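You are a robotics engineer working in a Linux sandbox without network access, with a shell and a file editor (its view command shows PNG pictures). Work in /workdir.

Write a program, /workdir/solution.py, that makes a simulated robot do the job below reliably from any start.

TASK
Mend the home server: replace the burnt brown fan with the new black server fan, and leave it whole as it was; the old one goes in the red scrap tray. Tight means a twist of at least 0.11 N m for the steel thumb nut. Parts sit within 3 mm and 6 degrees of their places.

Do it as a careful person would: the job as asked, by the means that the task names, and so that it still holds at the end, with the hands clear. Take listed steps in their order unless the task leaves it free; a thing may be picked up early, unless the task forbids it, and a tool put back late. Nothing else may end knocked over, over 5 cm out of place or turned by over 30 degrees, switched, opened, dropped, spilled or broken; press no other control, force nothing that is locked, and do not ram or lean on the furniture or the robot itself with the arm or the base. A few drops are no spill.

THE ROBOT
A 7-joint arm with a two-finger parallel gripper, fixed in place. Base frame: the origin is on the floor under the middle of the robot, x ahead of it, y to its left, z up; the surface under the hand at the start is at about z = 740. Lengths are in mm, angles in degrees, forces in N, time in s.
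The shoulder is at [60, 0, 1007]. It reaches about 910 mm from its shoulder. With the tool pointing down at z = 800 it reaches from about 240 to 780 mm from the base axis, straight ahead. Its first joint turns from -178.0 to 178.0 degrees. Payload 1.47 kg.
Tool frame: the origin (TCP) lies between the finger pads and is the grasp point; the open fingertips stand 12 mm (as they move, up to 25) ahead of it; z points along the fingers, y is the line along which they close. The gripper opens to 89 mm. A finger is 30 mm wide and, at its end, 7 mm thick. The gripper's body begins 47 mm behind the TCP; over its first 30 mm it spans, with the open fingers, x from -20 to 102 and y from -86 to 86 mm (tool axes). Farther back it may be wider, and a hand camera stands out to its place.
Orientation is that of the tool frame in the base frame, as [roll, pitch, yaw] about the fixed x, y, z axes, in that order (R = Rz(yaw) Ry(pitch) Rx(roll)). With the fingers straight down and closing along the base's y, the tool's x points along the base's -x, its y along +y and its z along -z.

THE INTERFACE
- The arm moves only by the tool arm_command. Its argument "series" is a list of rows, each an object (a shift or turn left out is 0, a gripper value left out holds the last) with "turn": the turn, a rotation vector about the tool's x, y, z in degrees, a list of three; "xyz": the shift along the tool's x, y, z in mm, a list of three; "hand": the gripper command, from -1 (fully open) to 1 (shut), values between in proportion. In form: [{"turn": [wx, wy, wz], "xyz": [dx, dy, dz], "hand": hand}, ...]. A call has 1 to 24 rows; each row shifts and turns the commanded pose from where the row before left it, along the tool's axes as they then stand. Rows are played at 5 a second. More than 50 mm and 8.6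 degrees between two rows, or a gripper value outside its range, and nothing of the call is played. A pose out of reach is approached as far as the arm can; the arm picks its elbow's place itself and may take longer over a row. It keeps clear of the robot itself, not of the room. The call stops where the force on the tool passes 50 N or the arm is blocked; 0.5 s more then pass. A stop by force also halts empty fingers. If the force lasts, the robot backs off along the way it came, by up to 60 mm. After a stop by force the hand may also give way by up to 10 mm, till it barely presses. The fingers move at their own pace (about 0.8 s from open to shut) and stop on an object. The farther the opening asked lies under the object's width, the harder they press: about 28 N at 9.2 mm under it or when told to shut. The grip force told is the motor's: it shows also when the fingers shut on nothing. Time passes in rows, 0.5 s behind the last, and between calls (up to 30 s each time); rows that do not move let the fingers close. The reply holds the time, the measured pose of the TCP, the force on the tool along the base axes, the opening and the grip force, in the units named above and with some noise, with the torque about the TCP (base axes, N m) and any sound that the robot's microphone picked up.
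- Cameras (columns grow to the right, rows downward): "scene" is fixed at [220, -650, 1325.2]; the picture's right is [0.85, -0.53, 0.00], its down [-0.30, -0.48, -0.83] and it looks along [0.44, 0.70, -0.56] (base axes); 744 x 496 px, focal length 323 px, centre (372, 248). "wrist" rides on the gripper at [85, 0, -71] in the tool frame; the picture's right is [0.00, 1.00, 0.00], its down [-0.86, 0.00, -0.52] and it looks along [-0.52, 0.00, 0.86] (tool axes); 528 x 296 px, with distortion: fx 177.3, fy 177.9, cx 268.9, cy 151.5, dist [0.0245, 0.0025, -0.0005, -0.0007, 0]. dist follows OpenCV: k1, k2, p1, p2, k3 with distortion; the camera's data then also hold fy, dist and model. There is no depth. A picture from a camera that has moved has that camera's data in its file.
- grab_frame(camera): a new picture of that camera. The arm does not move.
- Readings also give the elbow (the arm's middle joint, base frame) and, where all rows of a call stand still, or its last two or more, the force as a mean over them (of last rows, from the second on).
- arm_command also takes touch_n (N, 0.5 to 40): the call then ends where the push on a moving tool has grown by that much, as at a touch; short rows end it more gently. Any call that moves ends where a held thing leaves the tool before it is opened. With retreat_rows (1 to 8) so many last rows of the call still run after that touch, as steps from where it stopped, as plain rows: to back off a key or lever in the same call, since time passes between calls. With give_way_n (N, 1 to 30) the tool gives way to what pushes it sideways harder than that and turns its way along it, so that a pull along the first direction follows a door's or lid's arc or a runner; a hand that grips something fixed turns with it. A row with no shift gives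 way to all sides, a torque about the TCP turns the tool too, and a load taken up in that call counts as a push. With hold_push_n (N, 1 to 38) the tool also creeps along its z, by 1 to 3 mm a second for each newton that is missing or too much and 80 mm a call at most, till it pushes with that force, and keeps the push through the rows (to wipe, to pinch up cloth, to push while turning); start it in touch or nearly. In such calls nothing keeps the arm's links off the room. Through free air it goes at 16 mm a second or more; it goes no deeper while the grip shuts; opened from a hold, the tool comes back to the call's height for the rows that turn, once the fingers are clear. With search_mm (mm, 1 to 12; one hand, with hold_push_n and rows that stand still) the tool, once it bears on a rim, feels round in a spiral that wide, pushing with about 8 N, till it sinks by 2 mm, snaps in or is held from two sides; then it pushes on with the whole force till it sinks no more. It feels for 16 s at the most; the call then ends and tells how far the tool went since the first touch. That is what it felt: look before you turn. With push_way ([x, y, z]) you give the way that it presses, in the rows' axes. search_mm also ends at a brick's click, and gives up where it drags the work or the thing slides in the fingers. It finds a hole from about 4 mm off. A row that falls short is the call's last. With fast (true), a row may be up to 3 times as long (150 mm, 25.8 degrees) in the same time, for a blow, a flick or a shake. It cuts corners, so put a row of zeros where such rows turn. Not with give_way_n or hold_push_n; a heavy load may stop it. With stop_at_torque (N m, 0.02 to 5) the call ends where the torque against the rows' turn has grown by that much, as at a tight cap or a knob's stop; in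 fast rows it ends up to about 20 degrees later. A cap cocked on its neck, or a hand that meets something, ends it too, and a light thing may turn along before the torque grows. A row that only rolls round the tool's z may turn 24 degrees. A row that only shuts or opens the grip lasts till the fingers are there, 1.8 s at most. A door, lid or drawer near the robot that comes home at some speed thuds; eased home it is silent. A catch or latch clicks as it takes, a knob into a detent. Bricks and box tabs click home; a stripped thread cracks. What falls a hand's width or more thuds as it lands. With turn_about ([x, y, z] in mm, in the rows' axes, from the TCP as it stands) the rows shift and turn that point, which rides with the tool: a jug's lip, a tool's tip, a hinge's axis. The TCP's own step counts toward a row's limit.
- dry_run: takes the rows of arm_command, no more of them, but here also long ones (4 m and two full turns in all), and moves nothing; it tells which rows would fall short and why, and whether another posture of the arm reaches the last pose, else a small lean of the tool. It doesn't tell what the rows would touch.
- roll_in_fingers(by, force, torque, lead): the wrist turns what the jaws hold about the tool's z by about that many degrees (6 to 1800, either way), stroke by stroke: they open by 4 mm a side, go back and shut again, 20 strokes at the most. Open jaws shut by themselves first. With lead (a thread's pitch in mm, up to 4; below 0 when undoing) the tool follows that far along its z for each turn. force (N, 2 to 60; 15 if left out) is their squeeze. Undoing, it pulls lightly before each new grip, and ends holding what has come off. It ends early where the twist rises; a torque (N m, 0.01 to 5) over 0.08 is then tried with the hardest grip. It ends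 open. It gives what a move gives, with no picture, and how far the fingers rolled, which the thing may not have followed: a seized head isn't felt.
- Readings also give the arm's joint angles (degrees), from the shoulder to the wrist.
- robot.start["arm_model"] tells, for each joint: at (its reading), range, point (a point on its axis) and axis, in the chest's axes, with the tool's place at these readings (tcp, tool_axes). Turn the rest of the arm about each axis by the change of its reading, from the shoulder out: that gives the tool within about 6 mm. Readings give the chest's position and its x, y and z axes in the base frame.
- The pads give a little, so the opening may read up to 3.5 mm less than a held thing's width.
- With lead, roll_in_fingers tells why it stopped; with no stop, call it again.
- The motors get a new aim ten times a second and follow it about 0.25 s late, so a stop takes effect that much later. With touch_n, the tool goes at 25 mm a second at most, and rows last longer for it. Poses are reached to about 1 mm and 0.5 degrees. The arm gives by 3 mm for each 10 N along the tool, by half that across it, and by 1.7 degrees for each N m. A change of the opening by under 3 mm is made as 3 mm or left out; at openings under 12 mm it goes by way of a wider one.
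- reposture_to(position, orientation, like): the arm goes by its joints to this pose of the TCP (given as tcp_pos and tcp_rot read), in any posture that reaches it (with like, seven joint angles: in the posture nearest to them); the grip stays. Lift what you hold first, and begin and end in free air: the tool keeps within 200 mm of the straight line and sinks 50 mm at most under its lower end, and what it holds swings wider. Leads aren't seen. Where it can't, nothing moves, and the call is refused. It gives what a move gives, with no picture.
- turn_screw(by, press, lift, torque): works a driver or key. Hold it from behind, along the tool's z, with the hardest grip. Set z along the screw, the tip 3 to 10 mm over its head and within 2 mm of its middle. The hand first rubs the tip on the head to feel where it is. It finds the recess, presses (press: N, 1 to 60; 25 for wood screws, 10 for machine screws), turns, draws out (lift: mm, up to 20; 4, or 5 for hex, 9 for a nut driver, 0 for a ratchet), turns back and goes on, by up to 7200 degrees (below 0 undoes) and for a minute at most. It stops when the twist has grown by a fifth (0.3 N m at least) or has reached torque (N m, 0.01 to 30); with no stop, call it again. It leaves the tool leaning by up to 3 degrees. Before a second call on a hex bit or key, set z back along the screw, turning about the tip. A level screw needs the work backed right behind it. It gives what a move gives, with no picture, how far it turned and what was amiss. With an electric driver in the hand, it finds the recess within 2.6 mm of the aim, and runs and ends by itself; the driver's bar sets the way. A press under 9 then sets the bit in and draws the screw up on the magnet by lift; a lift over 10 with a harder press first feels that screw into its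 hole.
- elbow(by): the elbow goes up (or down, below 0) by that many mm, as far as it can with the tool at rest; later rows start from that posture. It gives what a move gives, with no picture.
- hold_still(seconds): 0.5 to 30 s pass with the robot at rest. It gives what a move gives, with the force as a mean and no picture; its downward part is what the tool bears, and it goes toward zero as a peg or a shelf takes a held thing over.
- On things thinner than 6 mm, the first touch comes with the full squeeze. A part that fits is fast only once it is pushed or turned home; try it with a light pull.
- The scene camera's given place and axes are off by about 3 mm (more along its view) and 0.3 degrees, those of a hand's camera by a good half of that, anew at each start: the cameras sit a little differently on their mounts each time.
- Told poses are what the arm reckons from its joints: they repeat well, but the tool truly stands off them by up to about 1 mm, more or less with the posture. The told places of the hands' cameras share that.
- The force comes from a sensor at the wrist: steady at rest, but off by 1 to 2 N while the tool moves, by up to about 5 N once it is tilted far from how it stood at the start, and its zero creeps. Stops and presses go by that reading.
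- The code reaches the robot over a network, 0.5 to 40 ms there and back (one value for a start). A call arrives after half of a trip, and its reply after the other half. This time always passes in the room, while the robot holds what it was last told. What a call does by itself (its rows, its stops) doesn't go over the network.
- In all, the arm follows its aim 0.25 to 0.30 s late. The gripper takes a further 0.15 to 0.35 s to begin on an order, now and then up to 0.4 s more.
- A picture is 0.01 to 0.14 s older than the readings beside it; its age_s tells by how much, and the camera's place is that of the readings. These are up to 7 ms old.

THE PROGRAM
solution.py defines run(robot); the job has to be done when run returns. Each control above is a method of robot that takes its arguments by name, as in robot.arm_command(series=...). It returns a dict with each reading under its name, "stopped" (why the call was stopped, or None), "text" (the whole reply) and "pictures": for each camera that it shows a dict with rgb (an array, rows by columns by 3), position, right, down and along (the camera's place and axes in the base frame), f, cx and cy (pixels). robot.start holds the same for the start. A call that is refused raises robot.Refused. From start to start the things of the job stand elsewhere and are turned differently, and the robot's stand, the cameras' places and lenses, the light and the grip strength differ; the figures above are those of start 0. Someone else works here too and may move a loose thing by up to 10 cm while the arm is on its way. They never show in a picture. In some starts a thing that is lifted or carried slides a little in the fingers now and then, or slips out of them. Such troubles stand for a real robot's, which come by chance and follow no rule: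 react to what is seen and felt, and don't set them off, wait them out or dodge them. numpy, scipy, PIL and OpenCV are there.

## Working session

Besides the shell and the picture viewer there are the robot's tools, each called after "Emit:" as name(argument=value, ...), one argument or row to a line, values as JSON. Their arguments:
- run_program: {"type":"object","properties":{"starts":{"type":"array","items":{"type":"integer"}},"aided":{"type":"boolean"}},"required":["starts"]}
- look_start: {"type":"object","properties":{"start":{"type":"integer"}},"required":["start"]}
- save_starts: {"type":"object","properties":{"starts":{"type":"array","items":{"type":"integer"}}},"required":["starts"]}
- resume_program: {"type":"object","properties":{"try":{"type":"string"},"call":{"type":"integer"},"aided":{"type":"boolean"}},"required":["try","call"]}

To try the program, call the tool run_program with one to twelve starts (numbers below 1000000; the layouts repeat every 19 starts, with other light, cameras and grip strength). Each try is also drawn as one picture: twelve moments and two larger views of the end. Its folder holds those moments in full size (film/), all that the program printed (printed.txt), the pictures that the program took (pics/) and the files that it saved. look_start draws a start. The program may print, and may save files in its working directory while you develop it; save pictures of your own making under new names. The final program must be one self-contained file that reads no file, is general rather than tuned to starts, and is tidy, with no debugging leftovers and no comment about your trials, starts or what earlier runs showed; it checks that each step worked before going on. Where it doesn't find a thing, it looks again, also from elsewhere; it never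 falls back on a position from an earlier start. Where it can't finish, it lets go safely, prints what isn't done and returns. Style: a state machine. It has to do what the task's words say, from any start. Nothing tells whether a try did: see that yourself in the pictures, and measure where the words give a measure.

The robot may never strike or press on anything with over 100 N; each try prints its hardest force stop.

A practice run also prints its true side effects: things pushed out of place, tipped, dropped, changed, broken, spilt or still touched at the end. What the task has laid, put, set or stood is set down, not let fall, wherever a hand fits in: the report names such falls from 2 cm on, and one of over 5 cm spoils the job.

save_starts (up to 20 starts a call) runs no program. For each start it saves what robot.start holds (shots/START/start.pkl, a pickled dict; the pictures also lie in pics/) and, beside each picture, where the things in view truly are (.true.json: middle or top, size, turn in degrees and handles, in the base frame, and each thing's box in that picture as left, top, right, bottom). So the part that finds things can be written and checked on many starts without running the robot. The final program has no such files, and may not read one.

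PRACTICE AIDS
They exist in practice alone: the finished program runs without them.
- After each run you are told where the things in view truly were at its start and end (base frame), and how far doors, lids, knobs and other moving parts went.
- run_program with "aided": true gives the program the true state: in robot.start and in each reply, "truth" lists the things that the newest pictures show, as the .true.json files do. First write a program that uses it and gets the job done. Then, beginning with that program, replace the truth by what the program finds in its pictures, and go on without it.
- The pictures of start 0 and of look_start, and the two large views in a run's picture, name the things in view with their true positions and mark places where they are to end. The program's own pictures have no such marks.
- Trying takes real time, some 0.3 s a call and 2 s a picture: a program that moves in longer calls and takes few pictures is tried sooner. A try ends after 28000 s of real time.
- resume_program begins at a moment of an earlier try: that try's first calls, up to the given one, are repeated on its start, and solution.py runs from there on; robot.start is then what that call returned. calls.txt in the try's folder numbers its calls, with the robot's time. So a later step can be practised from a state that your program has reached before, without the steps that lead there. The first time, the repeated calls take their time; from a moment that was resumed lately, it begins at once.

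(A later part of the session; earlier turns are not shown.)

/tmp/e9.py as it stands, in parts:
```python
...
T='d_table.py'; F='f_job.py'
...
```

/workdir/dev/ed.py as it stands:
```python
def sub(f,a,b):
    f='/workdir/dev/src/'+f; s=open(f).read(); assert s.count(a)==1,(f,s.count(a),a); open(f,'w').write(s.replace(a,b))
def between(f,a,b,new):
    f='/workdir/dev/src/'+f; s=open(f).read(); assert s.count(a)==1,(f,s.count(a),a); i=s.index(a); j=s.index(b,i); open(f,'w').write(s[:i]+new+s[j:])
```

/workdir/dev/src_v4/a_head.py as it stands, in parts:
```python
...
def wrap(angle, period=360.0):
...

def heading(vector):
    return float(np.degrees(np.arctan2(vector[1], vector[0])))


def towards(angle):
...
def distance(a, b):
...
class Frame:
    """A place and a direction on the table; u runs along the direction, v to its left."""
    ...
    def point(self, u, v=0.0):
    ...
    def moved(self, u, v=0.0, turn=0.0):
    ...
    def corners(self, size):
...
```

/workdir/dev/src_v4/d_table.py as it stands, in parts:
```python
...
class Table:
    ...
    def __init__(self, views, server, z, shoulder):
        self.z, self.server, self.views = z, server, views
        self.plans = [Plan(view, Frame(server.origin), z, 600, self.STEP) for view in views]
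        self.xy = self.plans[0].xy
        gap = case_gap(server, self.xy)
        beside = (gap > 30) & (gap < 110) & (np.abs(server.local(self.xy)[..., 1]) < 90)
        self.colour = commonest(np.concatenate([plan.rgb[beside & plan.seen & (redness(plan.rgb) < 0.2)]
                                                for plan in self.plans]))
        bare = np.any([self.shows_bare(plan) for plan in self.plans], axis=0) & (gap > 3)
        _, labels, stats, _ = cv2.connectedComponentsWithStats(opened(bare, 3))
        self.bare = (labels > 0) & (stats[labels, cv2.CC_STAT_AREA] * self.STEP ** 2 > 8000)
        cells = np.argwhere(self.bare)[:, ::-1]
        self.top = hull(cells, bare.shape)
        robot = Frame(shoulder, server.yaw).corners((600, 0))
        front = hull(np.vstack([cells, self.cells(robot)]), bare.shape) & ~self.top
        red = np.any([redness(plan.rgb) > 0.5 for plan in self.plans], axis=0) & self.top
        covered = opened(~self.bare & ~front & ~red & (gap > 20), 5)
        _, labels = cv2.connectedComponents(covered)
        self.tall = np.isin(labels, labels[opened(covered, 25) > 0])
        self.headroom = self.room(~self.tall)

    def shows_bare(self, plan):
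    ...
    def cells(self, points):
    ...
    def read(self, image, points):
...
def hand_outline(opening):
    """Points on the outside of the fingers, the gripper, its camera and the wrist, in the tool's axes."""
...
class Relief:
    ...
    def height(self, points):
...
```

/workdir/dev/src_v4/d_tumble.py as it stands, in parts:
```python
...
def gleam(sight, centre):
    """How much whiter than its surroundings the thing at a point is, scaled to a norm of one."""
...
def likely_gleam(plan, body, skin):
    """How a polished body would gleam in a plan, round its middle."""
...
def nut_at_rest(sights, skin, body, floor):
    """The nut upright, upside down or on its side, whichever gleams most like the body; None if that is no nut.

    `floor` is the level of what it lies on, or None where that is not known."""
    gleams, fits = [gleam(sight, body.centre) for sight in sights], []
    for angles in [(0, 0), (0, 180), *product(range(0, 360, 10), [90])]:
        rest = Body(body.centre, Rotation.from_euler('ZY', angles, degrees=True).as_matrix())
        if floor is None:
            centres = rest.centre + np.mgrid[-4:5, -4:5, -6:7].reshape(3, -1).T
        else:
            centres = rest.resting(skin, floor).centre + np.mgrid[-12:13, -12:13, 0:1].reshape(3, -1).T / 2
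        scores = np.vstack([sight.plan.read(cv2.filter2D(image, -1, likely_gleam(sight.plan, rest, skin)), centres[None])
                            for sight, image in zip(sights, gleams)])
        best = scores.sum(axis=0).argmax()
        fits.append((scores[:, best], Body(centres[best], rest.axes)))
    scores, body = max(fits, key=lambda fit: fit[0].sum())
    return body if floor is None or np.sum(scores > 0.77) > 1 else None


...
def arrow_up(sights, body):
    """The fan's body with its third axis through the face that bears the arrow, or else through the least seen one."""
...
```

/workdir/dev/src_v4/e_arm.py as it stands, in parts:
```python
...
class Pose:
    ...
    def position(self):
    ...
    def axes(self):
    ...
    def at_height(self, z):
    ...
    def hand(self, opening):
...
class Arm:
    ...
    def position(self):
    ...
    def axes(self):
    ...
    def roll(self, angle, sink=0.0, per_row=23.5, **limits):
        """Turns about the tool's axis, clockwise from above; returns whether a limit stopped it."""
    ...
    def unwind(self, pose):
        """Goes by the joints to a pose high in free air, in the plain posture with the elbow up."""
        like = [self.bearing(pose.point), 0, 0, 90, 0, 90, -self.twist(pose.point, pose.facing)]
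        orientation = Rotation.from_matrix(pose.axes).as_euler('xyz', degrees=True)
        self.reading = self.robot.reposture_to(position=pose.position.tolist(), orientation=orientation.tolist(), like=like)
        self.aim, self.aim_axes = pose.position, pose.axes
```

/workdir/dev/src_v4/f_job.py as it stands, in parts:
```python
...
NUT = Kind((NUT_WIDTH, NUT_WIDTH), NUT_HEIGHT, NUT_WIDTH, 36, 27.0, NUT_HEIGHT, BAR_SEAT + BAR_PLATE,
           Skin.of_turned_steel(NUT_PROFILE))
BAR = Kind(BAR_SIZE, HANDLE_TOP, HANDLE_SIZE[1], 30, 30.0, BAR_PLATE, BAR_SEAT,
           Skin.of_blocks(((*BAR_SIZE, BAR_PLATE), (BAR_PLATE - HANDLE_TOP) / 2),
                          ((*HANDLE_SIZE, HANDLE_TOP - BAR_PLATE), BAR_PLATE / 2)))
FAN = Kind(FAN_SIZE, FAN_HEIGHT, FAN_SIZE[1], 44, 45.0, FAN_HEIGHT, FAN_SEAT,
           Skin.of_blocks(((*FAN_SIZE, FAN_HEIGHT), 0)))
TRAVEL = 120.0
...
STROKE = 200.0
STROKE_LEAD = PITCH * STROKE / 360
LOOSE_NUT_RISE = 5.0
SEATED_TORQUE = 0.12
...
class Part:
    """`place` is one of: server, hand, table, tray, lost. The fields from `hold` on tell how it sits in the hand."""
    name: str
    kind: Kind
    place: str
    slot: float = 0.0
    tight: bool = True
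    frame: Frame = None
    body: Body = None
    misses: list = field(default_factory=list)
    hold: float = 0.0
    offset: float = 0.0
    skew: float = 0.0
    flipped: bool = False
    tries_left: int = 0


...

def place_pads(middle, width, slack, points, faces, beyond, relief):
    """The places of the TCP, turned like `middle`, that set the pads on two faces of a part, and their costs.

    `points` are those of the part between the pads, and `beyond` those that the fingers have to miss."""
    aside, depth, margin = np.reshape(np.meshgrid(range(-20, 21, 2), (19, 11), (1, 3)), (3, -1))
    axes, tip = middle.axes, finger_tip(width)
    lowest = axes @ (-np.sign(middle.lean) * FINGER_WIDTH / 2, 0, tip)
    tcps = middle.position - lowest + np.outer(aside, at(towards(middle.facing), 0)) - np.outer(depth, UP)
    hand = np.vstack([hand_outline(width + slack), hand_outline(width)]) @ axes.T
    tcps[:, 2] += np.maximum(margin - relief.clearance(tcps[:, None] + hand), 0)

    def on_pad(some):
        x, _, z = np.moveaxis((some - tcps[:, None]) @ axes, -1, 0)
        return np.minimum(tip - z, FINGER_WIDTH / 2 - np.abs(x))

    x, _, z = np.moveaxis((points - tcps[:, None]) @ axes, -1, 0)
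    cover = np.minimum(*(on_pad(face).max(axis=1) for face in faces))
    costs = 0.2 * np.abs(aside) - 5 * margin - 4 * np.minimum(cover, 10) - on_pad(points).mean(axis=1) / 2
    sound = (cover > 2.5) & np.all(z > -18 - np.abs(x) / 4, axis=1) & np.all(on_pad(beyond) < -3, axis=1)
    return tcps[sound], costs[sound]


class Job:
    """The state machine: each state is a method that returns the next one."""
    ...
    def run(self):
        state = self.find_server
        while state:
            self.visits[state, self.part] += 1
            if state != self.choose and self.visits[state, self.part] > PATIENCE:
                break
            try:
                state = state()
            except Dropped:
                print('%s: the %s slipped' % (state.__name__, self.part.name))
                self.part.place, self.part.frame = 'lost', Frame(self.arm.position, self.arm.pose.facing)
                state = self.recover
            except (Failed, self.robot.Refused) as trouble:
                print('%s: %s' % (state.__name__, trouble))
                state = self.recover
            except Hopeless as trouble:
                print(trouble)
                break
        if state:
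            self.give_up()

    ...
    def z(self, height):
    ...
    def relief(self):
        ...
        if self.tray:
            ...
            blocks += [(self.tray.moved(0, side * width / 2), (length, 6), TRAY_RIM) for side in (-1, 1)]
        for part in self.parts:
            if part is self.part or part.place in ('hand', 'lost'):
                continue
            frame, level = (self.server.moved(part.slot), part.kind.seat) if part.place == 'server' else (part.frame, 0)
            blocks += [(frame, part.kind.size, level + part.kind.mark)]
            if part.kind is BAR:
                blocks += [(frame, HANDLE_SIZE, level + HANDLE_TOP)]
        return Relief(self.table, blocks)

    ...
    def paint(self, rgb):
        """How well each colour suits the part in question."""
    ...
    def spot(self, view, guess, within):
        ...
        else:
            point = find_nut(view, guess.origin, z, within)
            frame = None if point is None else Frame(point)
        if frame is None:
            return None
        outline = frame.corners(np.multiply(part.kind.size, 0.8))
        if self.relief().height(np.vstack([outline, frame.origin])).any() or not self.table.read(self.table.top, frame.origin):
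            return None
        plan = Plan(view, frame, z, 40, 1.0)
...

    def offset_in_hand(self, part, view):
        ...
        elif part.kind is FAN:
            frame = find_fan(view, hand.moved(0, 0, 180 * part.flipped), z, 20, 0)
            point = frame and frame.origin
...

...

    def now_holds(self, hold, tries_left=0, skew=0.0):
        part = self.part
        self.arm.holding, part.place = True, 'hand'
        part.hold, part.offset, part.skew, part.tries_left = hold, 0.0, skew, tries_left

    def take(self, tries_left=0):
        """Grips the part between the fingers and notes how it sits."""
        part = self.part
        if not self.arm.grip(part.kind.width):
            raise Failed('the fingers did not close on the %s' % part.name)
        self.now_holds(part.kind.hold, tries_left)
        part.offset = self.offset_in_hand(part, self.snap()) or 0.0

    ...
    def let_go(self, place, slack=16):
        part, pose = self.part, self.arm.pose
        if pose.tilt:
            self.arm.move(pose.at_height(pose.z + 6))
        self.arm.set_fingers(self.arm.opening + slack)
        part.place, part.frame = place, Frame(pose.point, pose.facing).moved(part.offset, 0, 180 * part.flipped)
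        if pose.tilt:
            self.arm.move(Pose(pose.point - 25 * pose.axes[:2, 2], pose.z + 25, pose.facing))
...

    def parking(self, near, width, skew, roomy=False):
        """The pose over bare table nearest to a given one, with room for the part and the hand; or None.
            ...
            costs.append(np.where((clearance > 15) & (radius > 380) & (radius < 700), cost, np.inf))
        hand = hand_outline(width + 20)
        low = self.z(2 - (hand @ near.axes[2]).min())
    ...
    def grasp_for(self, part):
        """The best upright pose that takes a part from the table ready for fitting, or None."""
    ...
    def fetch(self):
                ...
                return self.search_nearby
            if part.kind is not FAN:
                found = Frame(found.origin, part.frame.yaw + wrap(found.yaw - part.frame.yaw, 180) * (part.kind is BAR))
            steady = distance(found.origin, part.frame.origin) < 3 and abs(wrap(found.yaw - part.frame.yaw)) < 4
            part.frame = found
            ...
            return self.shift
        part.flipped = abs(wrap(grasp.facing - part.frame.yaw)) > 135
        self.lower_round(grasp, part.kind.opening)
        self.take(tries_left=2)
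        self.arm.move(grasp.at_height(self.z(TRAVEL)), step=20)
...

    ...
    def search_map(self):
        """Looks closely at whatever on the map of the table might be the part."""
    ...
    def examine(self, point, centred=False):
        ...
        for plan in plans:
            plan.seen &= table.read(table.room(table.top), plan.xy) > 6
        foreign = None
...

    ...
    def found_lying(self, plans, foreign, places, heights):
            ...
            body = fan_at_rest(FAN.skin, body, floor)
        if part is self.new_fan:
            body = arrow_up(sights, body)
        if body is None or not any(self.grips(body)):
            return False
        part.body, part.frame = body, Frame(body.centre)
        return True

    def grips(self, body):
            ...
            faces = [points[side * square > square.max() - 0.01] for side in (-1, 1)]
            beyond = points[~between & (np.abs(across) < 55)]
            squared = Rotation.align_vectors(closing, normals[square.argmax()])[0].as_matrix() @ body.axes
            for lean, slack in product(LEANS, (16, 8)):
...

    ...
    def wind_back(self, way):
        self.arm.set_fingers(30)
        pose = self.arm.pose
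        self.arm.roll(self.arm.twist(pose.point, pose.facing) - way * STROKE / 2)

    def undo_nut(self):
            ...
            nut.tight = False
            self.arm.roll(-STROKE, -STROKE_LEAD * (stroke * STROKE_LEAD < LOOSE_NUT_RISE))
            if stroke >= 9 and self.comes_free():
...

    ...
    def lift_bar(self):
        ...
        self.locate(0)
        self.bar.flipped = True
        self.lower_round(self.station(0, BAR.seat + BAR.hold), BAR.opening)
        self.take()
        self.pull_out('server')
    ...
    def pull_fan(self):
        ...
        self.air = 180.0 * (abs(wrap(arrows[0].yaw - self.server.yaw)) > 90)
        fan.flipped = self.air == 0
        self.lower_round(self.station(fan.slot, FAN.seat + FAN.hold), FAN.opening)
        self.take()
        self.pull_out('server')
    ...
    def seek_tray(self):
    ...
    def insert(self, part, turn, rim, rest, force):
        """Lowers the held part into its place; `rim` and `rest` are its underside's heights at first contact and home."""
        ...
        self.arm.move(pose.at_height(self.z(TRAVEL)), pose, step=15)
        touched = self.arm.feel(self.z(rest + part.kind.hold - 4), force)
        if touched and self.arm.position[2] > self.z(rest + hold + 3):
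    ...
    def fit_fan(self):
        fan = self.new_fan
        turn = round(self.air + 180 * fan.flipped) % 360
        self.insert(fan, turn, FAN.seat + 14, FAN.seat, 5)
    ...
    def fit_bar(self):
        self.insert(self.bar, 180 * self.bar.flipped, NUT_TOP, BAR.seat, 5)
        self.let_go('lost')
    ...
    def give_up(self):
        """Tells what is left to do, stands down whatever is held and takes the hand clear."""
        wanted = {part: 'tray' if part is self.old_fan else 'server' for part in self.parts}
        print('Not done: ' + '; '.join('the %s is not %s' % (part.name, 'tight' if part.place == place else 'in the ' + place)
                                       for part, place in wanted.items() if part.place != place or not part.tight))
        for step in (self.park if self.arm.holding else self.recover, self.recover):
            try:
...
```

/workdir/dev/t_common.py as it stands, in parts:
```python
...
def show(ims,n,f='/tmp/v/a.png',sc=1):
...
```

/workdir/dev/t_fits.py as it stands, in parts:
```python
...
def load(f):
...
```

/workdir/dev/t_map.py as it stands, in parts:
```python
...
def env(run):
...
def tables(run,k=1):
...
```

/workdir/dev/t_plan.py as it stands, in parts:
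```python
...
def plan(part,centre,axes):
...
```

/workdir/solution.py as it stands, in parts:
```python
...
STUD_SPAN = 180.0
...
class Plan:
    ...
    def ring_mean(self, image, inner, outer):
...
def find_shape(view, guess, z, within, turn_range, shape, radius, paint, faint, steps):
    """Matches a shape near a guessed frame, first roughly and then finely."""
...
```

```bash
cd /workdir/dev; grep -n "flipped\|skew" src/*.py shim.py; cat > /tmp/e1.py <<'E'
import sys; sys.path.insert(0,'/workdir/dev')
from ed import *
F='f_job.py'
sub(F,"    flipped: bool = False\n","")
sub(F,"self.part.place, self.part.frame = 'lost', Frame(self.arm.position, self.arm.pose.facing)","self.left_at('lost')")
sub(F,"hand.moved(0, 0, 180 * part.flipped)","hand.moved(0, 0, part.skew)")
sub(F,"frame = None if point is None else Frame(point)\n","frame = None if point is None else Frame(point, guess.yaw)\n")
sub(F,"""    def now_holds(self, hold, tries_left=0, skew=0.0):
        part = self.part
        self.arm.holding, part.place = True, 'hand'
        part.hold, part.offset, part.skew, part.tries_left = hold, 0.0, skew, tries_left

    def take(self, tries_left=0):
""","""    def now_holds(self, hold, tries_left=0, skew=0.0):
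        part = self.part
        self.arm.holding, part.place = True, 'hand'
        part.hold, part.offset, part.skew, part.tries_left = hold, 0.0, skew, tries_left

    def left_at(self, place):
        part, pose = self.part, self.arm.pose
        part.place, part.frame = place, Frame(pose.point, pose.facing).moved(part.offset, 0, part.skew)

    def take(self, skew, tries_left=0):
""")
sub(F,"self.now_holds(part.kind.hold, tries_left)","self.now_holds(part.kind.hold, tries_left, skew=skew)")
sub(F,"""        part, pose = self.part, self.arm.pose
        if pose.tilt:
""","""        pose = self.arm.pose
        if pose.tilt:
""")
sub(F,"        part.place, part.frame = place, Frame(pose.point, pose.facing).moved(part.offset, 0, 180 * part.flipped)\n","        self.left_at(place)\n")
sub(F,"""            if part.kind is not FAN:
                found = Frame(found.origin, part.frame.yaw + wrap(found.yaw - part.frame.yaw, 180) * (part.kind is BAR))
""","")
sub(F,"        part.flipped = abs(wrap(grasp.facing - part.frame.yaw)) > 135\n","")
sub(F,"self.take(tries_left=2)","self.take(part.frame.yaw - grasp.facing, tries_left=2)")
sub(F,"        self.bar.flipped = True\n","")
sub(F,"BAR.opening)\n        self.take()","BAR.opening)\n        self.take(180)")
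sub(F,"        fan.flipped = self.air == 0\n","")
sub(F,"FAN.opening)\n        self.take()","FAN.opening)\n        self.take(self.air - 180)")
sub(F,"turn = round(self.air + 180 * fan.flipped) % 360","turn = round(self.air - fan.skew) % 360")
sub(F,"self.insert(self.bar, 180 * self.bar.flipped,","self.insert(self.bar, round(self.bar.skew) % 360,")
sub(F,"""        if part is self.new_fan:
            body = arrow_up(sights, body)
""","""        elif part.kind is BAR and body.axes[:2, 0] @ part.frame.axes[0] < 0:
            body.axes = body.axes * (-1, -1, 1)
        if part is self.new_fan:
            body = arrow_up(sights, body)
""")
sub(F,"part.body, part.frame = body, Frame(body.centre)","part.body, part.frame = body, Frame(body.centre, heading(body.axes[:, 0]))")
sub(F,"self.z(rest + part.kind.hold - 4), force)","self.z(rest + part.kind.hold - 7), force)")
E
python /tmp/e1.py; grep -n "flipped" src/*.py; python - <<'E'
import re,glob
# how deep did insert's touch go, relative to the aim
for f in sorted(glob.glob('/workdir/runs/01[58]*/log.txt')):
    st=''; out=[]
    for l in open(f):
        if l.startswith('=='): st=l.split()[1]
        if st.startswith('fit') and "'touch_n'" in l and '12}' not in l:
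            m=re.search(r'arm_ (\d+) .* e \[.*, (.*?)\] ?(stopped in row (\d+))?',l); out.append('%s %s/%s e%s'%(st[4:],m[4],m[1],m[2]))
    print(f.split('/')[-2],out)
E
```

```text
src/e_arm.py:234:        """Whether the wrist has flipped or wound over, or the upper arm stays turned far when the elbow is lifted."""
src/f_job.py:52:    skew: float = 0.0
src/f_job.py:53:    flipped: bool = False
src/f_job.py:64:    skew: float
src/f_job.py:310:            frame = find_fan(view, hand.moved(0, 0, 180 * part.flipped), z, 20, 0)
src/f_job.py:441:    def now_holds(self, hold, tries_left=0, skew=0.0):
src/f_job.py:444:        part.hold, part.offset, part.skew, part.tries_left = hold, 0.0, skew, tries_left
src/f_job.py:471:        part.place, part.frame = place, Frame(pose.point, pose.facing).moved(part.offset, 0, 180 * part.flipped)
src/f_job.py:476:    def parking(self, near, width, skew, roomy=False):
src/f_job.py:489:            ends = points[:, None] + length * towards(near.facing + turn + skew)
src/f_job.py:515:            pose = self.parking(near, self.arm.opening, part.skew)
src/f_job.py:520:            plan = Plan(view, Frame(pose.point, pose.facing + part.skew), self.table_z, half, 2.0)
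src/f_job.py:572:        part.flipped = abs(wrap(grasp.facing - part.frame.yaw)) > 135
src/f_job.py:724:        skew = heading(body.axes[:, 0] @ pose.axes * (1, -1, 1))
src/f_job.py:730:            yield Grip(totals.min(), replace(pose, point=tcp[:2], z=tcp[2]), width, width + slack, skew, goal)
src/f_job.py:747:            goal = None if slant in crowded else self.parking(grip.goal, grip.width, grip.skew, roomy=True)
src/f_job.py:766:        self.now_holds(upright, skew=grip.skew)
src/f_job.py:823:        self.bar.flipped = True
src/f_job.py:845:        fan.flipped = self.air == 0
src/f_job.py:934:        turn = round(self.air + 180 * fan.flipped) % 360
src/f_job.py:944:        self.insert(self.bar, 180 * self.bar.flipped, NUT_TOP, BAR.seat, 5)
src/e_arm.py:234:        """Whether the wrist has flipped or wound over, or the upper arm stays turned far when the elbow is lifted."""
015_start51 ['fan 20/20 e3.1', 'bar 19/22 e9.1', 'bar 12/16 e9.2', 'nut 15/16 e3.8', 'nut 13/16 e6.7']
015_start61 ['fan 20/20 e2.9', 'bar 22/22 e3.2', 'bar 12/16 e9.3', 'nut 15/16 e3.6', 'nut 15/16 e3.5']
015_start62 ['fan 21/21 e4.4', 'bar 20/21 e7.1', 'bar 14/17 e8.8', 'nut 12/16 e9.6', 'nut 12/16 e9.9']
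015_start63 []
015_start64 ['fan 21/21 e3.9', 'bar 22/22 e5.6', 'bar 13/17 e9.1', 'nut 16/16 e3.3', 'nut 15/16 e3.9']
015_start65 ['fan 21/21 e3.8', 'bar 22/22 e3.5', 'bar 13/16 e9.3', 'nut 15/16 e3.6', 'nut 15/16 e3.3']
015_start66 ['fan 21/21 e3.9', 'bar 22/22 e4.4', 'bar 13/17 e9.1', 'nut 15/16 e3.6', 'nut 15/16 e4.3']
015_start67 ['fan 21/21 e3.8', 'bar 18/22 e9.9', 'bar 13/17 e9.3', 'nut 11/16 e10.4', 'nut 15/16 e3.5']
015_start68 ['fan 20/20 e4.0', 'bar 22/22 e3.8', 'bar 12/16 e9.2', 'nut 13/17 e10.3', 'nut 12/16 e10.0']
015_start69 ['fan 21/21 e4.0', 'bar 21/21 e4.0', 'bar 13/16 e9.2', 'nut 16/16 e3.9', 'nut 11/16 e11.3']
015_start71 ['fan 21/21 e3.8', 'bar 22/22 e3.8', 'bar 13/16 e9.4', 'nut 15/16 e3.3', 'nut 15/16 e3.7']
015_start72 ['fan 20/20 e4.3', 'bar 19/22 e7.3', 'bar 13/16 e9.2', 'nut 15/16 e3.2', 'nut 12/16 e10.1']
018_start100 ['fan 21/21 e3.5', 'bar 21/21 e3.2', 'bar 12/17 e9.3', 'nut 15/16 e3.2', 'nut 15/16 e3.7']
018_start101 ['fan None/21 e3.6', 'fan 21/21 e3.5', 'bar 22/22 e4.0', 'bar 13/17 e9.4', 'nut 12/17 e10.8', 'nut 15/16 e3.5']
018_start103 ['fan 21/21 e4.2', 'bar 22/22 e3.5', 'bar 13/16 e9.1', 'nut 15/16 e3.5']
018_start74 ['fan 21/21 e4.1', 'bar 21/21 e3.7', 'bar 12/16 e9.2', 'nut 15/16 e3.5', 'nut 12/16 e11.3']
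018_start75 ['fan 20/20 e3.6', 'bar 21/21 e3.5', 'bar 12/16 e9.3', 'nut 15/16 e3.3', 'nut 15/16 e3.2']
018_start80 ['fan 20/20 e4.0', 'bar 21/21 e4.3', 'bar 13/16 e9.2', 'nut 15/16 e3.6', 'nut 15/16 e3.3']
018_start87 ['fan 21/21 e4.2', 'bar 22/22 e3.9', 'bar 13/16 e9.3', 'nut 16/16 e3.3', 'nut 15/16 e3.8']
018_start90 ['fan 20/20 e4.1', 'bar 21/22 e5.9', 'bar 12/16 e9.4', 'nut 16/17 e3.6', 'nut 12/16 e10.4']
018_start94 ['fan 20/20 e3.5', 'bar 22/22 e3.7', 'bar 13/17 e9.2', 'nut 15/16 e3.5', 'nut 16/16 e2.7']
018_start97 ['fan 21/21 e3.9', 'bar 22/22 e3.7', 'bar 13/16 e9.2', 'nut 15/16 e3.4', 'nut 16/16 e3.3']
```

```bash
cd /workdir/dev; cat > /tmp/e2.py <<'E'
import sys; sys.path.insert(0,'/workdir/dev')
from ed import *
F='f_job.py'
between(F,"    def parking(self","        hand = hand_outline(width + 20)",'''    def parking(self, near, width, skew, roomy=False):
        """A pose over bare table near a given one, off the edge, with room for the part and the hand; or None.

        A roomy place lets the part tip over, and the hand slant across the arm, where the wrist is at ease."""
        table, relief = self.table, self.relief()
        room = table.room(table.bare & (relief.height(table.xy) == 0))
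        points = table.xy[::3, ::3].reshape(-1, 2)
        points = points[table.read(room, points) > 25]
        radius = np.linalg.norm(points - self.arm.shoulder[:2], axis=1)
        bearing = np.degrees(np.arctan2(*(points - self.arm.shoulder[:2]).T[::-1]))
        risk = (5 * shortfall(table.read(table.headroom, points), 140) + 2 * shortfall(640, radius)
                + 3 * shortfall(table.read(table.inland, points), 140))
        length = np.linspace(-0.5, 0.5, 9)[:, None] * self.part.kind.size[0]
        turns, costs = range(-180, 180, 15), []
        for turn in turns:
            ends = points[:, None] + length * towards(near.facing + turn + skew)
            clearance = np.minimum(table.read(room, ends).min(axis=1), table.read(room, points) - 10)
            twist = np.abs(wrap(near.facing + turn - bearing))
            cost = (risk + np.linalg.norm(points - near.point, axis=1) + abs(turn) + 8 * shortfall(110, twist)
                    + 12 * shortfall(clearance, 42 + 20 * roomy))
            if roomy:
                cost += 3 * shortfall(50, np.abs(radius - 530)) + 5 * shortfall(20, np.abs(twist - 85 * (not near.tilt)))
            costs.append(np.where((clearance > 15) & (radius > 380) & (radius < 700), cost, np.inf))
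''')
sub(F,"table.read(table.room(table.top), plan.xy) > 6","table.read(table.inland, plan.xy) > 6")
sub('d_table.py',"        self.headroom = self.room(~self.tall)\n","        self.headroom, self.inland = self.room(~self.tall), self.room(self.top)\n")
sub('a_head.py',"def heading(vector):",'''def shortfall(value, wanted):
    return np.maximum(wanted - value, 0)


def heading(vector):''')
E
python /tmp/e2.py; cat > t_park.py <<'E'
from t_map import *
class R:
    Refused=KeyError
    start=pickle.load(open('/workdir/shots/13/start.pkl','rb'))
ims=[]
for run in sys.argv[1:]:
    log,m,z,srv=env(run); j=Job(R()); j.table_z=z; j.server=srv; j.mount=m; T=j.table=next(tables(run)); j.tray=j.seek_tray()
    j.part=j.new_fan; j.search_map()
    im=T.plans[2].rgb*T.plans[2].seen[...,None]; im=im*0.7+np.dstack([T.tall,T.bare,T.top&~T.bare&~T.tall])*70; im=np.ascontiguousarray(im)
    c=lambda p: tuple(int(round(x)) for x in T.cells(np.array(p,float)))
    cv2.circle(im,c((60,0)),int(700/3),(255,255,0),1); out=[]
    for p in (*j.nuts,j.bar):
        j.part=p; pt=srv.point(p.slot); p.place='hand'
        near=Pose(pt,j.z(TRAVEL),srv.yaw+180 if p is j.bar else j.arm.bearing(pt)+100)
        P=j.parking(near,p.kind.width,0); p.place='table'; p.frame=Frame(P.point,P.facing)
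        cv2.fillConvexPoly(im,np.array([c(q) for q in p.frame.corners(p.kind.size)]),(255,255,255))
        out.append('edge %d r %d d %d'%(T.read(T.inland,P.point),j.arm.radius(P.point),distance(P.point,pt)))
    for p in (j.new_fan,j.bar,*j.nuts):
        j.part=p; out.append(j.grasp_for(p) is not None); p.place='server'
    print(run,out)
    ims.append(im[::-1][40:360,40:360])
show(ims,4)
E
python t_park.py 018_start{74,75,80,87,90,97,100,101,103}
```

```text
018_start74 ['edge 197 r 637 d 196', 'edge 144 r 533 d 110', 'edge 144 r 595 d 300', True, True, True, True]
018_start75 ['edge 214 r 540 d 96', 'edge 209 r 617 d 158', 'edge 151 r 487 d 216', True, True, True, True]
018_start80 ['edge 88 r 506 d 102', 'edge 201 r 666 d 102', 'edge 149 r 661 d 273', True, True, True, True]
018_start87 ['edge 148 r 573 d 281', 'edge 206 r 638 d 152', 'edge 171 r 635 d 283', False, True, True, True]
018_start90 ['edge 194 r 569 d 98', 'edge 179 r 601 d 125', 'edge 187 r 639 d 268', True, True, True, True]
018_start97 ['edge 149 r 511 d 101', 'edge 170 r 621 d 100', 'edge 145 r 638 d 255', True, True, True, True]
018_start100 ['edge 219 r 654 d 90', 'edge 150 r 574 d 116', 'edge 198 r 637 d 254', False, True, True, True]
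018_start101 ['edge 85 r 643 d 140', 'edge 113 r 614 d 108', 'edge 151 r 668 d 263', True, True, True, True]
018_start103 ['edge 139 r 550 d 82', 'edge 148 r 638 d 102', 'edge 149 r 677 d 262', False, True, True, True]
```

View /tmp/v/a.png

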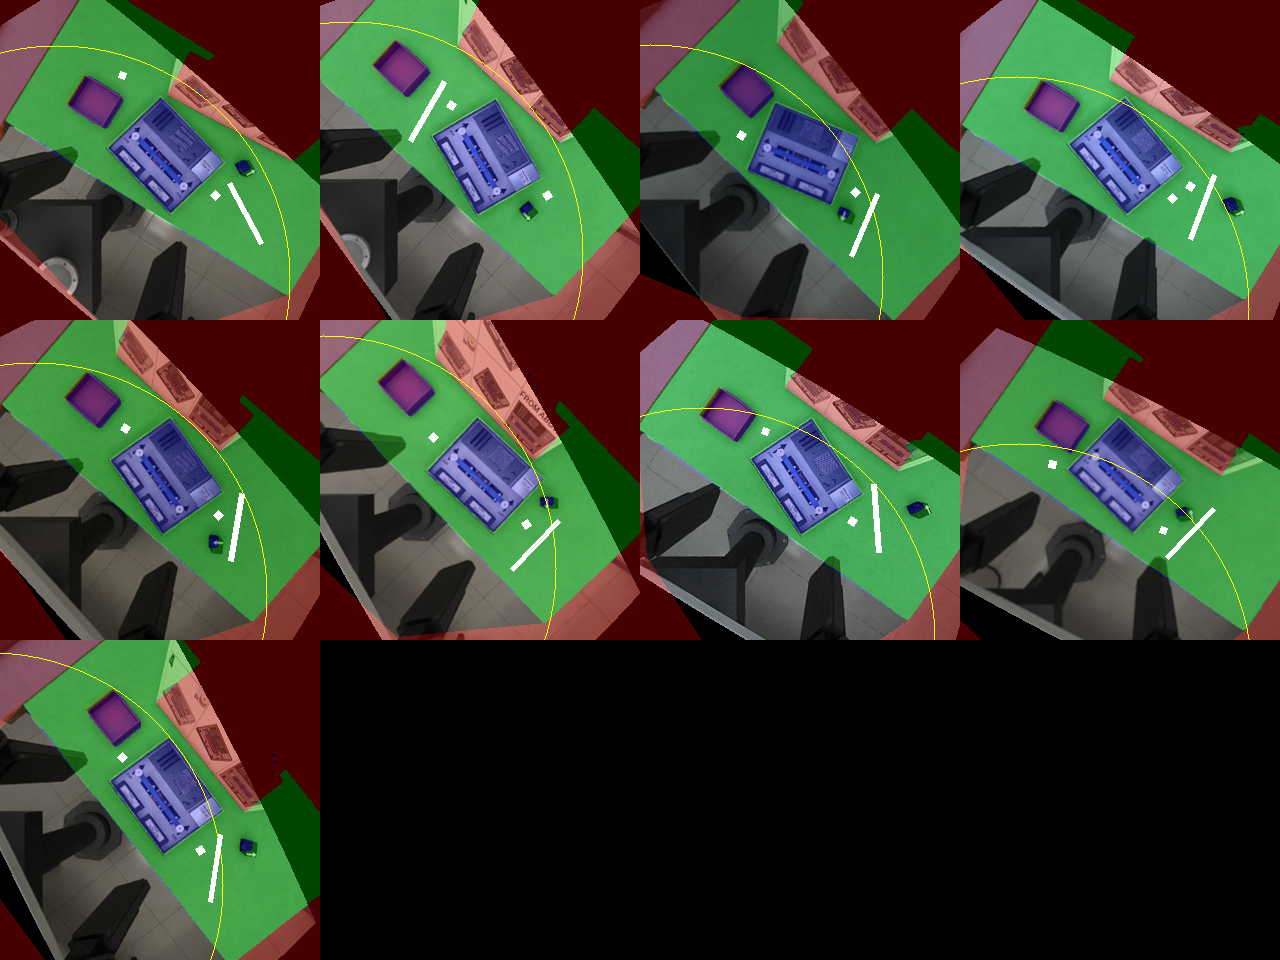

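```bash
cd /workdir/dev; cat > /tmp/e3.py <<'E'
import sys; sys.path.insert(0,'/workdir/dev')
from ed import *
F='f_job.py'
sub(F,'''        risk = (5 * shortfall(table.read(table.headroom, points), 140) + 2 * shortfall(640, radius)
                + 3 * shortfall(table.read(table.inland, points), 140))
''','''        run_out = 140 if self.part.kind is NUT else 80
        risk = (5 * shortfall(table.read(table.headroom, points), 140) + 2 * shortfall(780 - radius, run_out)
                + 3 * shortfall(table.read(table.inland, points), run_out))
''')
E
python /tmp/e3.py; python t_park.py 018_start{74,75,80,87,90,97,100,101,103}; python names.py; awk 'length>120{print FILENAME": "FNR": "length}' src/*.py
```

```text
018_start74 ['edge 197 r 637 d 196', 'edge 144 r 533 d 110', 'edge 71 r 415 d 246', True, True, True, True]
018_start75 ['edge 214 r 540 d 96', 'edge 209 r 617 d 158', 'edge 69 r 399 d 205', True, True, True, True]
018_start80 ['edge 88 r 506 d 102', 'edge 201 r 666 d 102', 'edge 199 r 699 d 265', True, True, True, True]
018_start87 ['edge 148 r 573 d 281', 'edge 206 r 638 d 152', 'edge 70 r 466 d 186', False, True, True, True]
018_start90 ['edge 194 r 569 d 98', 'edge 179 r 601 d 125', 'edge 239 r 681 d 242', True, True, True, True]
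018_start97 ['edge 149 r 511 d 101', 'edge 170 r 621 d 100', 'edge 83 r 465 d 289', True, True, True, True]
018_start100 ['edge 219 r 654 d 90', 'edge 150 r 574 d 116', 'edge 73 r 540 d 237', False, True, True, True]
018_start101 ['edge 85 r 643 d 140', 'edge 113 r 614 d 108', 'edge 173 r 695 d 280', True, True, True, True]
018_start103 ['edge 139 r 550 d 82', 'edge 148 r 638 d 102', 'edge 82 r 518 d 294', False, True, True, True]
unused: []
self attrs missing: set()
long lines: 13
src/d_table.py: 83: 121
src/d_tumble.py: 142: 121
src/d_tumble.py: 166: 121
src/e_arm.py: 245: 124
src/f_job.py: 293: 127
src/f_job.py: 312: 123
src/f_job.py: 357: 126
src/f_job.py: 501: 121
src/f_job.py: 543: 126
src/f_job.py: 710: 121
src/f_job.py: 916: 122
src/f_job.py: 964: 122
src/f_job.py: 992: 126
```

View /tmp/v/a.png

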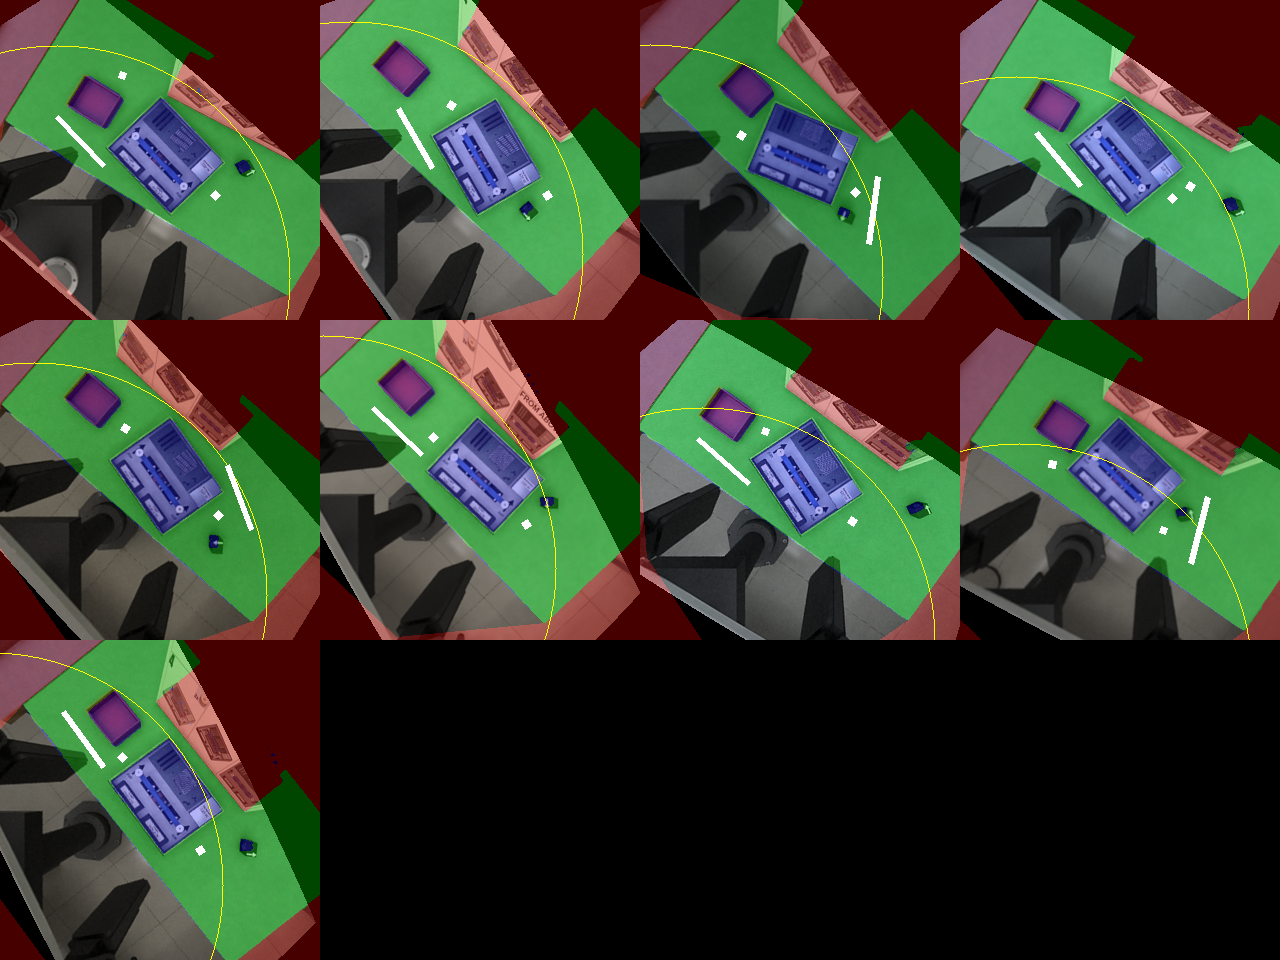

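```bash
cd /workdir/dev; awk 'length>120{print FILENAME":"FNR": "$0}' src/*.py
```

```text
src/d_table.py:83:             score = plan.ring_mean(paint(plan.rgb) * (where & plan.seen & ~bare), -1, size / 2) * np.minimum(around, 0.6)
src/d_tumble.py:142:     image = np.maximum(white - np.median(white[(radius > 16) & (radius < 24)]), 0) * (radius < 20) * (sight.evidence > 0)
src/d_tumble.py:166:         scores = np.vstack([sight.plan.read(cv2.filter2D(image, -1, likely_gleam(sight.plan, rest, skin)), centres[None])
src/e_arm.py:245:         self.reading = self.robot.reposture_to(position=pose.position.tolist(), orientation=orientation.tolist(), like=like)
src/f_job.py:293:         if self.relief().height(np.vstack([outline, frame.origin])).any() or not self.table.read(self.table.top, frame.origin):
src/f_job.py:312:             frame, score = find_shape(view, hand.moved(STUD_SPAN / 2), z, 12, 0, bar_hole_shape, 10, blueness, 0.1, (0.4,))
src/f_job.py:357:         self.server = Frame(np.mean(points, axis=0), self.server.yaw + wrap(heading(points[1] - points[0]) - self.server.yaw))
src/f_job.py:501:                 cost += 3 * shortfall(50, np.abs(radius - 530)) + 5 * shortfall(20, np.abs(twist - 85 * (not near.tilt)))
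src/f_job.py:543:             facings = sorted((frame.yaw, frame.yaw + 180), key=lambda facing: abs(self.arm.twist(frame.origin, facing)) > 100)
src/f_job.py:710:                 tcps, costs = place_pads(pose.at_height(middle[2]), width, slack, points[between], faces, beyond, relief)
src/f_job.py:916:         """Lowers the held part into its place; `rim` and `rest` are its underside's heights at first contact and home."""
src/f_job.py:964:             if self.arm.roll(STROKE, STROKE_LEAD * (stroke * STROKE_LEAD < LOOSE_NUT_RISE), stop_at_torque=SEATED_TORQUE):
src/f_job.py:992:         print('Not done: ' + '; '.join('the %s is not %s' % (part.name, 'tight' if part.place == place else 'in the ' + place)
```

```bash
cd /workdir/dev; cat > /tmp/e4.py <<'E'
import sys; sys.path.insert(0,'/workdir/dev')
from ed import *
F='f_job.py'
sub('d_table.py',"""            score = plan.ring_mean(paint(plan.rgb) * (where & plan.seen & ~bare), -1, size / 2) * np.minimum(around, 0.6)
""","""            painted = paint(plan.rgb) * (where & plan.seen & ~bare)
            score = plan.ring_mean(painted, -1, size / 2) * np.minimum(around, 0.6)
""")
sub('d_tumble.py',"""    image = np.maximum(white - np.median(white[(radius > 16) & (radius < 24)]), 0) * (radius < 20) * (sight.evidence > 0)
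""","""    ground = np.median(white[(radius > 16) & (radius < 24)])
    image = np.maximum(white - ground, 0) * (radius < 20) * (sight.evidence > 0)
""")
sub('d_tumble.py',"""        scores = np.vstack([sight.plan.read(cv2.filter2D(image, -1, likely_gleam(sight.plan, rest, skin)), centres[None])
                            for sight, image in zip(sights, gleams)])
""","""        scores = np.vstack([plan.read(cv2.filter2D(image, -1, likely_gleam(plan, rest, skin)), centres[None])
                            for plan, image in gleams])
""")
sub('d_tumble.py',"[gleam(sight, body.centre) for sight in sights], []","[(sight.plan, gleam(sight, body.centre)) for sight in sights], []")
sub('e_arm.py',"""        orientation = Rotation.from_matrix(pose.axes).as_euler('xyz', degrees=True)
        self.reading = self.robot.reposture_to(position=pose.position.tolist(), orientation=orientation.tolist(), like=like)
""","""        orientation = Rotation.from_matrix(pose.axes).as_euler('xyz', degrees=True).tolist()
        self.reading = self.robot.reposture_to(position=pose.position.tolist(), orientation=orientation, like=like)
""")
sub(F,"""        outline = frame.corners(np.multiply(part.kind.size, 0.8))
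        if self.relief().height(np.vstack([outline, frame.origin])).any() or not self.table.read(self.table.top, frame.origin):
""","""        footing = np.vstack([frame.corners(np.multiply(part.kind.size, 0.8)), frame.origin])
        if self.relief().height(footing).any() or not self.table.read(self.table.top, frame.origin):
""")
sub(F,"""            frame, score = find_shape(view, hand.moved(STUD_SPAN / 2), z, 12, 0, bar_hole_shape, 10, blueness, 0.1, (0.4,))
""","""            hole = hand.moved(STUD_SPAN / 2)
            frame, score = find_shape(view, hole, z, 12, 0, bar_hole_shape, 10, blueness, 0.1, (0.4,))
""")
sub(F,"""        self.server = Frame(np.mean(points, axis=0), self.server.yaw + wrap(heading(points[1] - points[0]) - self.server.yaw))
""","""        self.server = Frame(np.mean(points, axis=0), heading(points[1] - points[0]))
""")
sub(F,"""                cost += 3 * shortfall(50, np.abs(radius - 530)) + 5 * shortfall(20, np.abs(twist - 85 * (not near.tilt)))
""","""                cost += 3 * shortfall(50, np.abs(radius - 530))
                cost += 5 * shortfall(20, np.abs(twist - (0 if near.tilt else 85)))
""")
sub(F,"""            facings = sorted((frame.yaw, frame.yaw + 180), key=lambda facing: abs(self.arm.twist(frame.origin, facing)) > 100)
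""","""            facings = [frame.yaw, frame.yaw + 180]
            facings.sort(key=lambda facing: abs(self.arm.twist(frame.origin, facing)) > 100)
""")
sub(F,"""                tcps, costs = place_pads(pose.at_height(middle[2]), width, slack, points[between], faces, beyond, relief)
""","""                tcps, costs = place_pads(pose.at_height(middle[2]), width, slack, gripped, faces, beyond, relief)
""")
sub(F,"            beyond = points[~between & (np.abs(across) < 55)]\n","            gripped, beyond = points[between], points[~between & (np.abs(across) < 55)]\n")
sub(F,"Lowers the held part into its place; `rim` and `rest` are its underside's heights at first contact and home.","Lowers the held part into place; `rim` and `rest` are its underside's heights at first contact and home.")
sub(F,"""            if self.arm.roll(STROKE, STROKE_LEAD * (stroke * STROKE_LEAD < LOOSE_NUT_RISE), stop_at_torque=SEATED_TORQUE):
""","""            if self.arm.roll(STROKE, lead_of(stroke), stop_at_torque=SEATED_TORQUE):
""")
sub(F,"-STROKE_LEAD * (stroke * STROKE_LEAD < LOOSE_NUT_RISE))","-lead_of(stroke))")
sub(F,"def place_pads(",'''def lead_of(stroke):
    """How far the hand follows a nut in the stroke of this number: along the thread, and no farther."""
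    return STROKE_LEAD if stroke * STROKE_LEAD < LOOSE_NUT_RISE else 0.0


def place_pads(''')
sub(F,"""        wanted = {part: 'tray' if part is self.old_fan else 'server' for part in self.parts}
        print('Not done: ' + '; '.join('the %s is not %s' % (part.name, 'tight' if part.place == place else 'in the ' + place)
                                       for part, place in wanted.items() if part.place != place or not part.tight))
""","""        for part in self.parts:
            wanted = 'tray' if part is self.old_fan else 'server'
            if part.place != wanted:
                print('Not done: the %s is not in the %s.' % (part.name, wanted))
            elif not part.tight:
                print('Not done: the %s is not tight.' % part.name)
""")
E
python /tmp/e4.py; python names.py; sed -i "s/^_DROP = .*/_DROP = {'*': 0.3, 'bar': 0.4, 'burnt fan': 0.25, 'new fan': 0.45}; _SEED = 1/" shim.py; sh build.sh; grep -n "^_DROP" ../solution.py
```

```text
unused: []
self attrs missing: set()
long lines: 0
2144 ../solution.py
2014:_DROP = {'*': 0.3, 'bar': 0.4, 'burnt fan': 0.25, 'new fan': 0.45}; _SEED = 1
```

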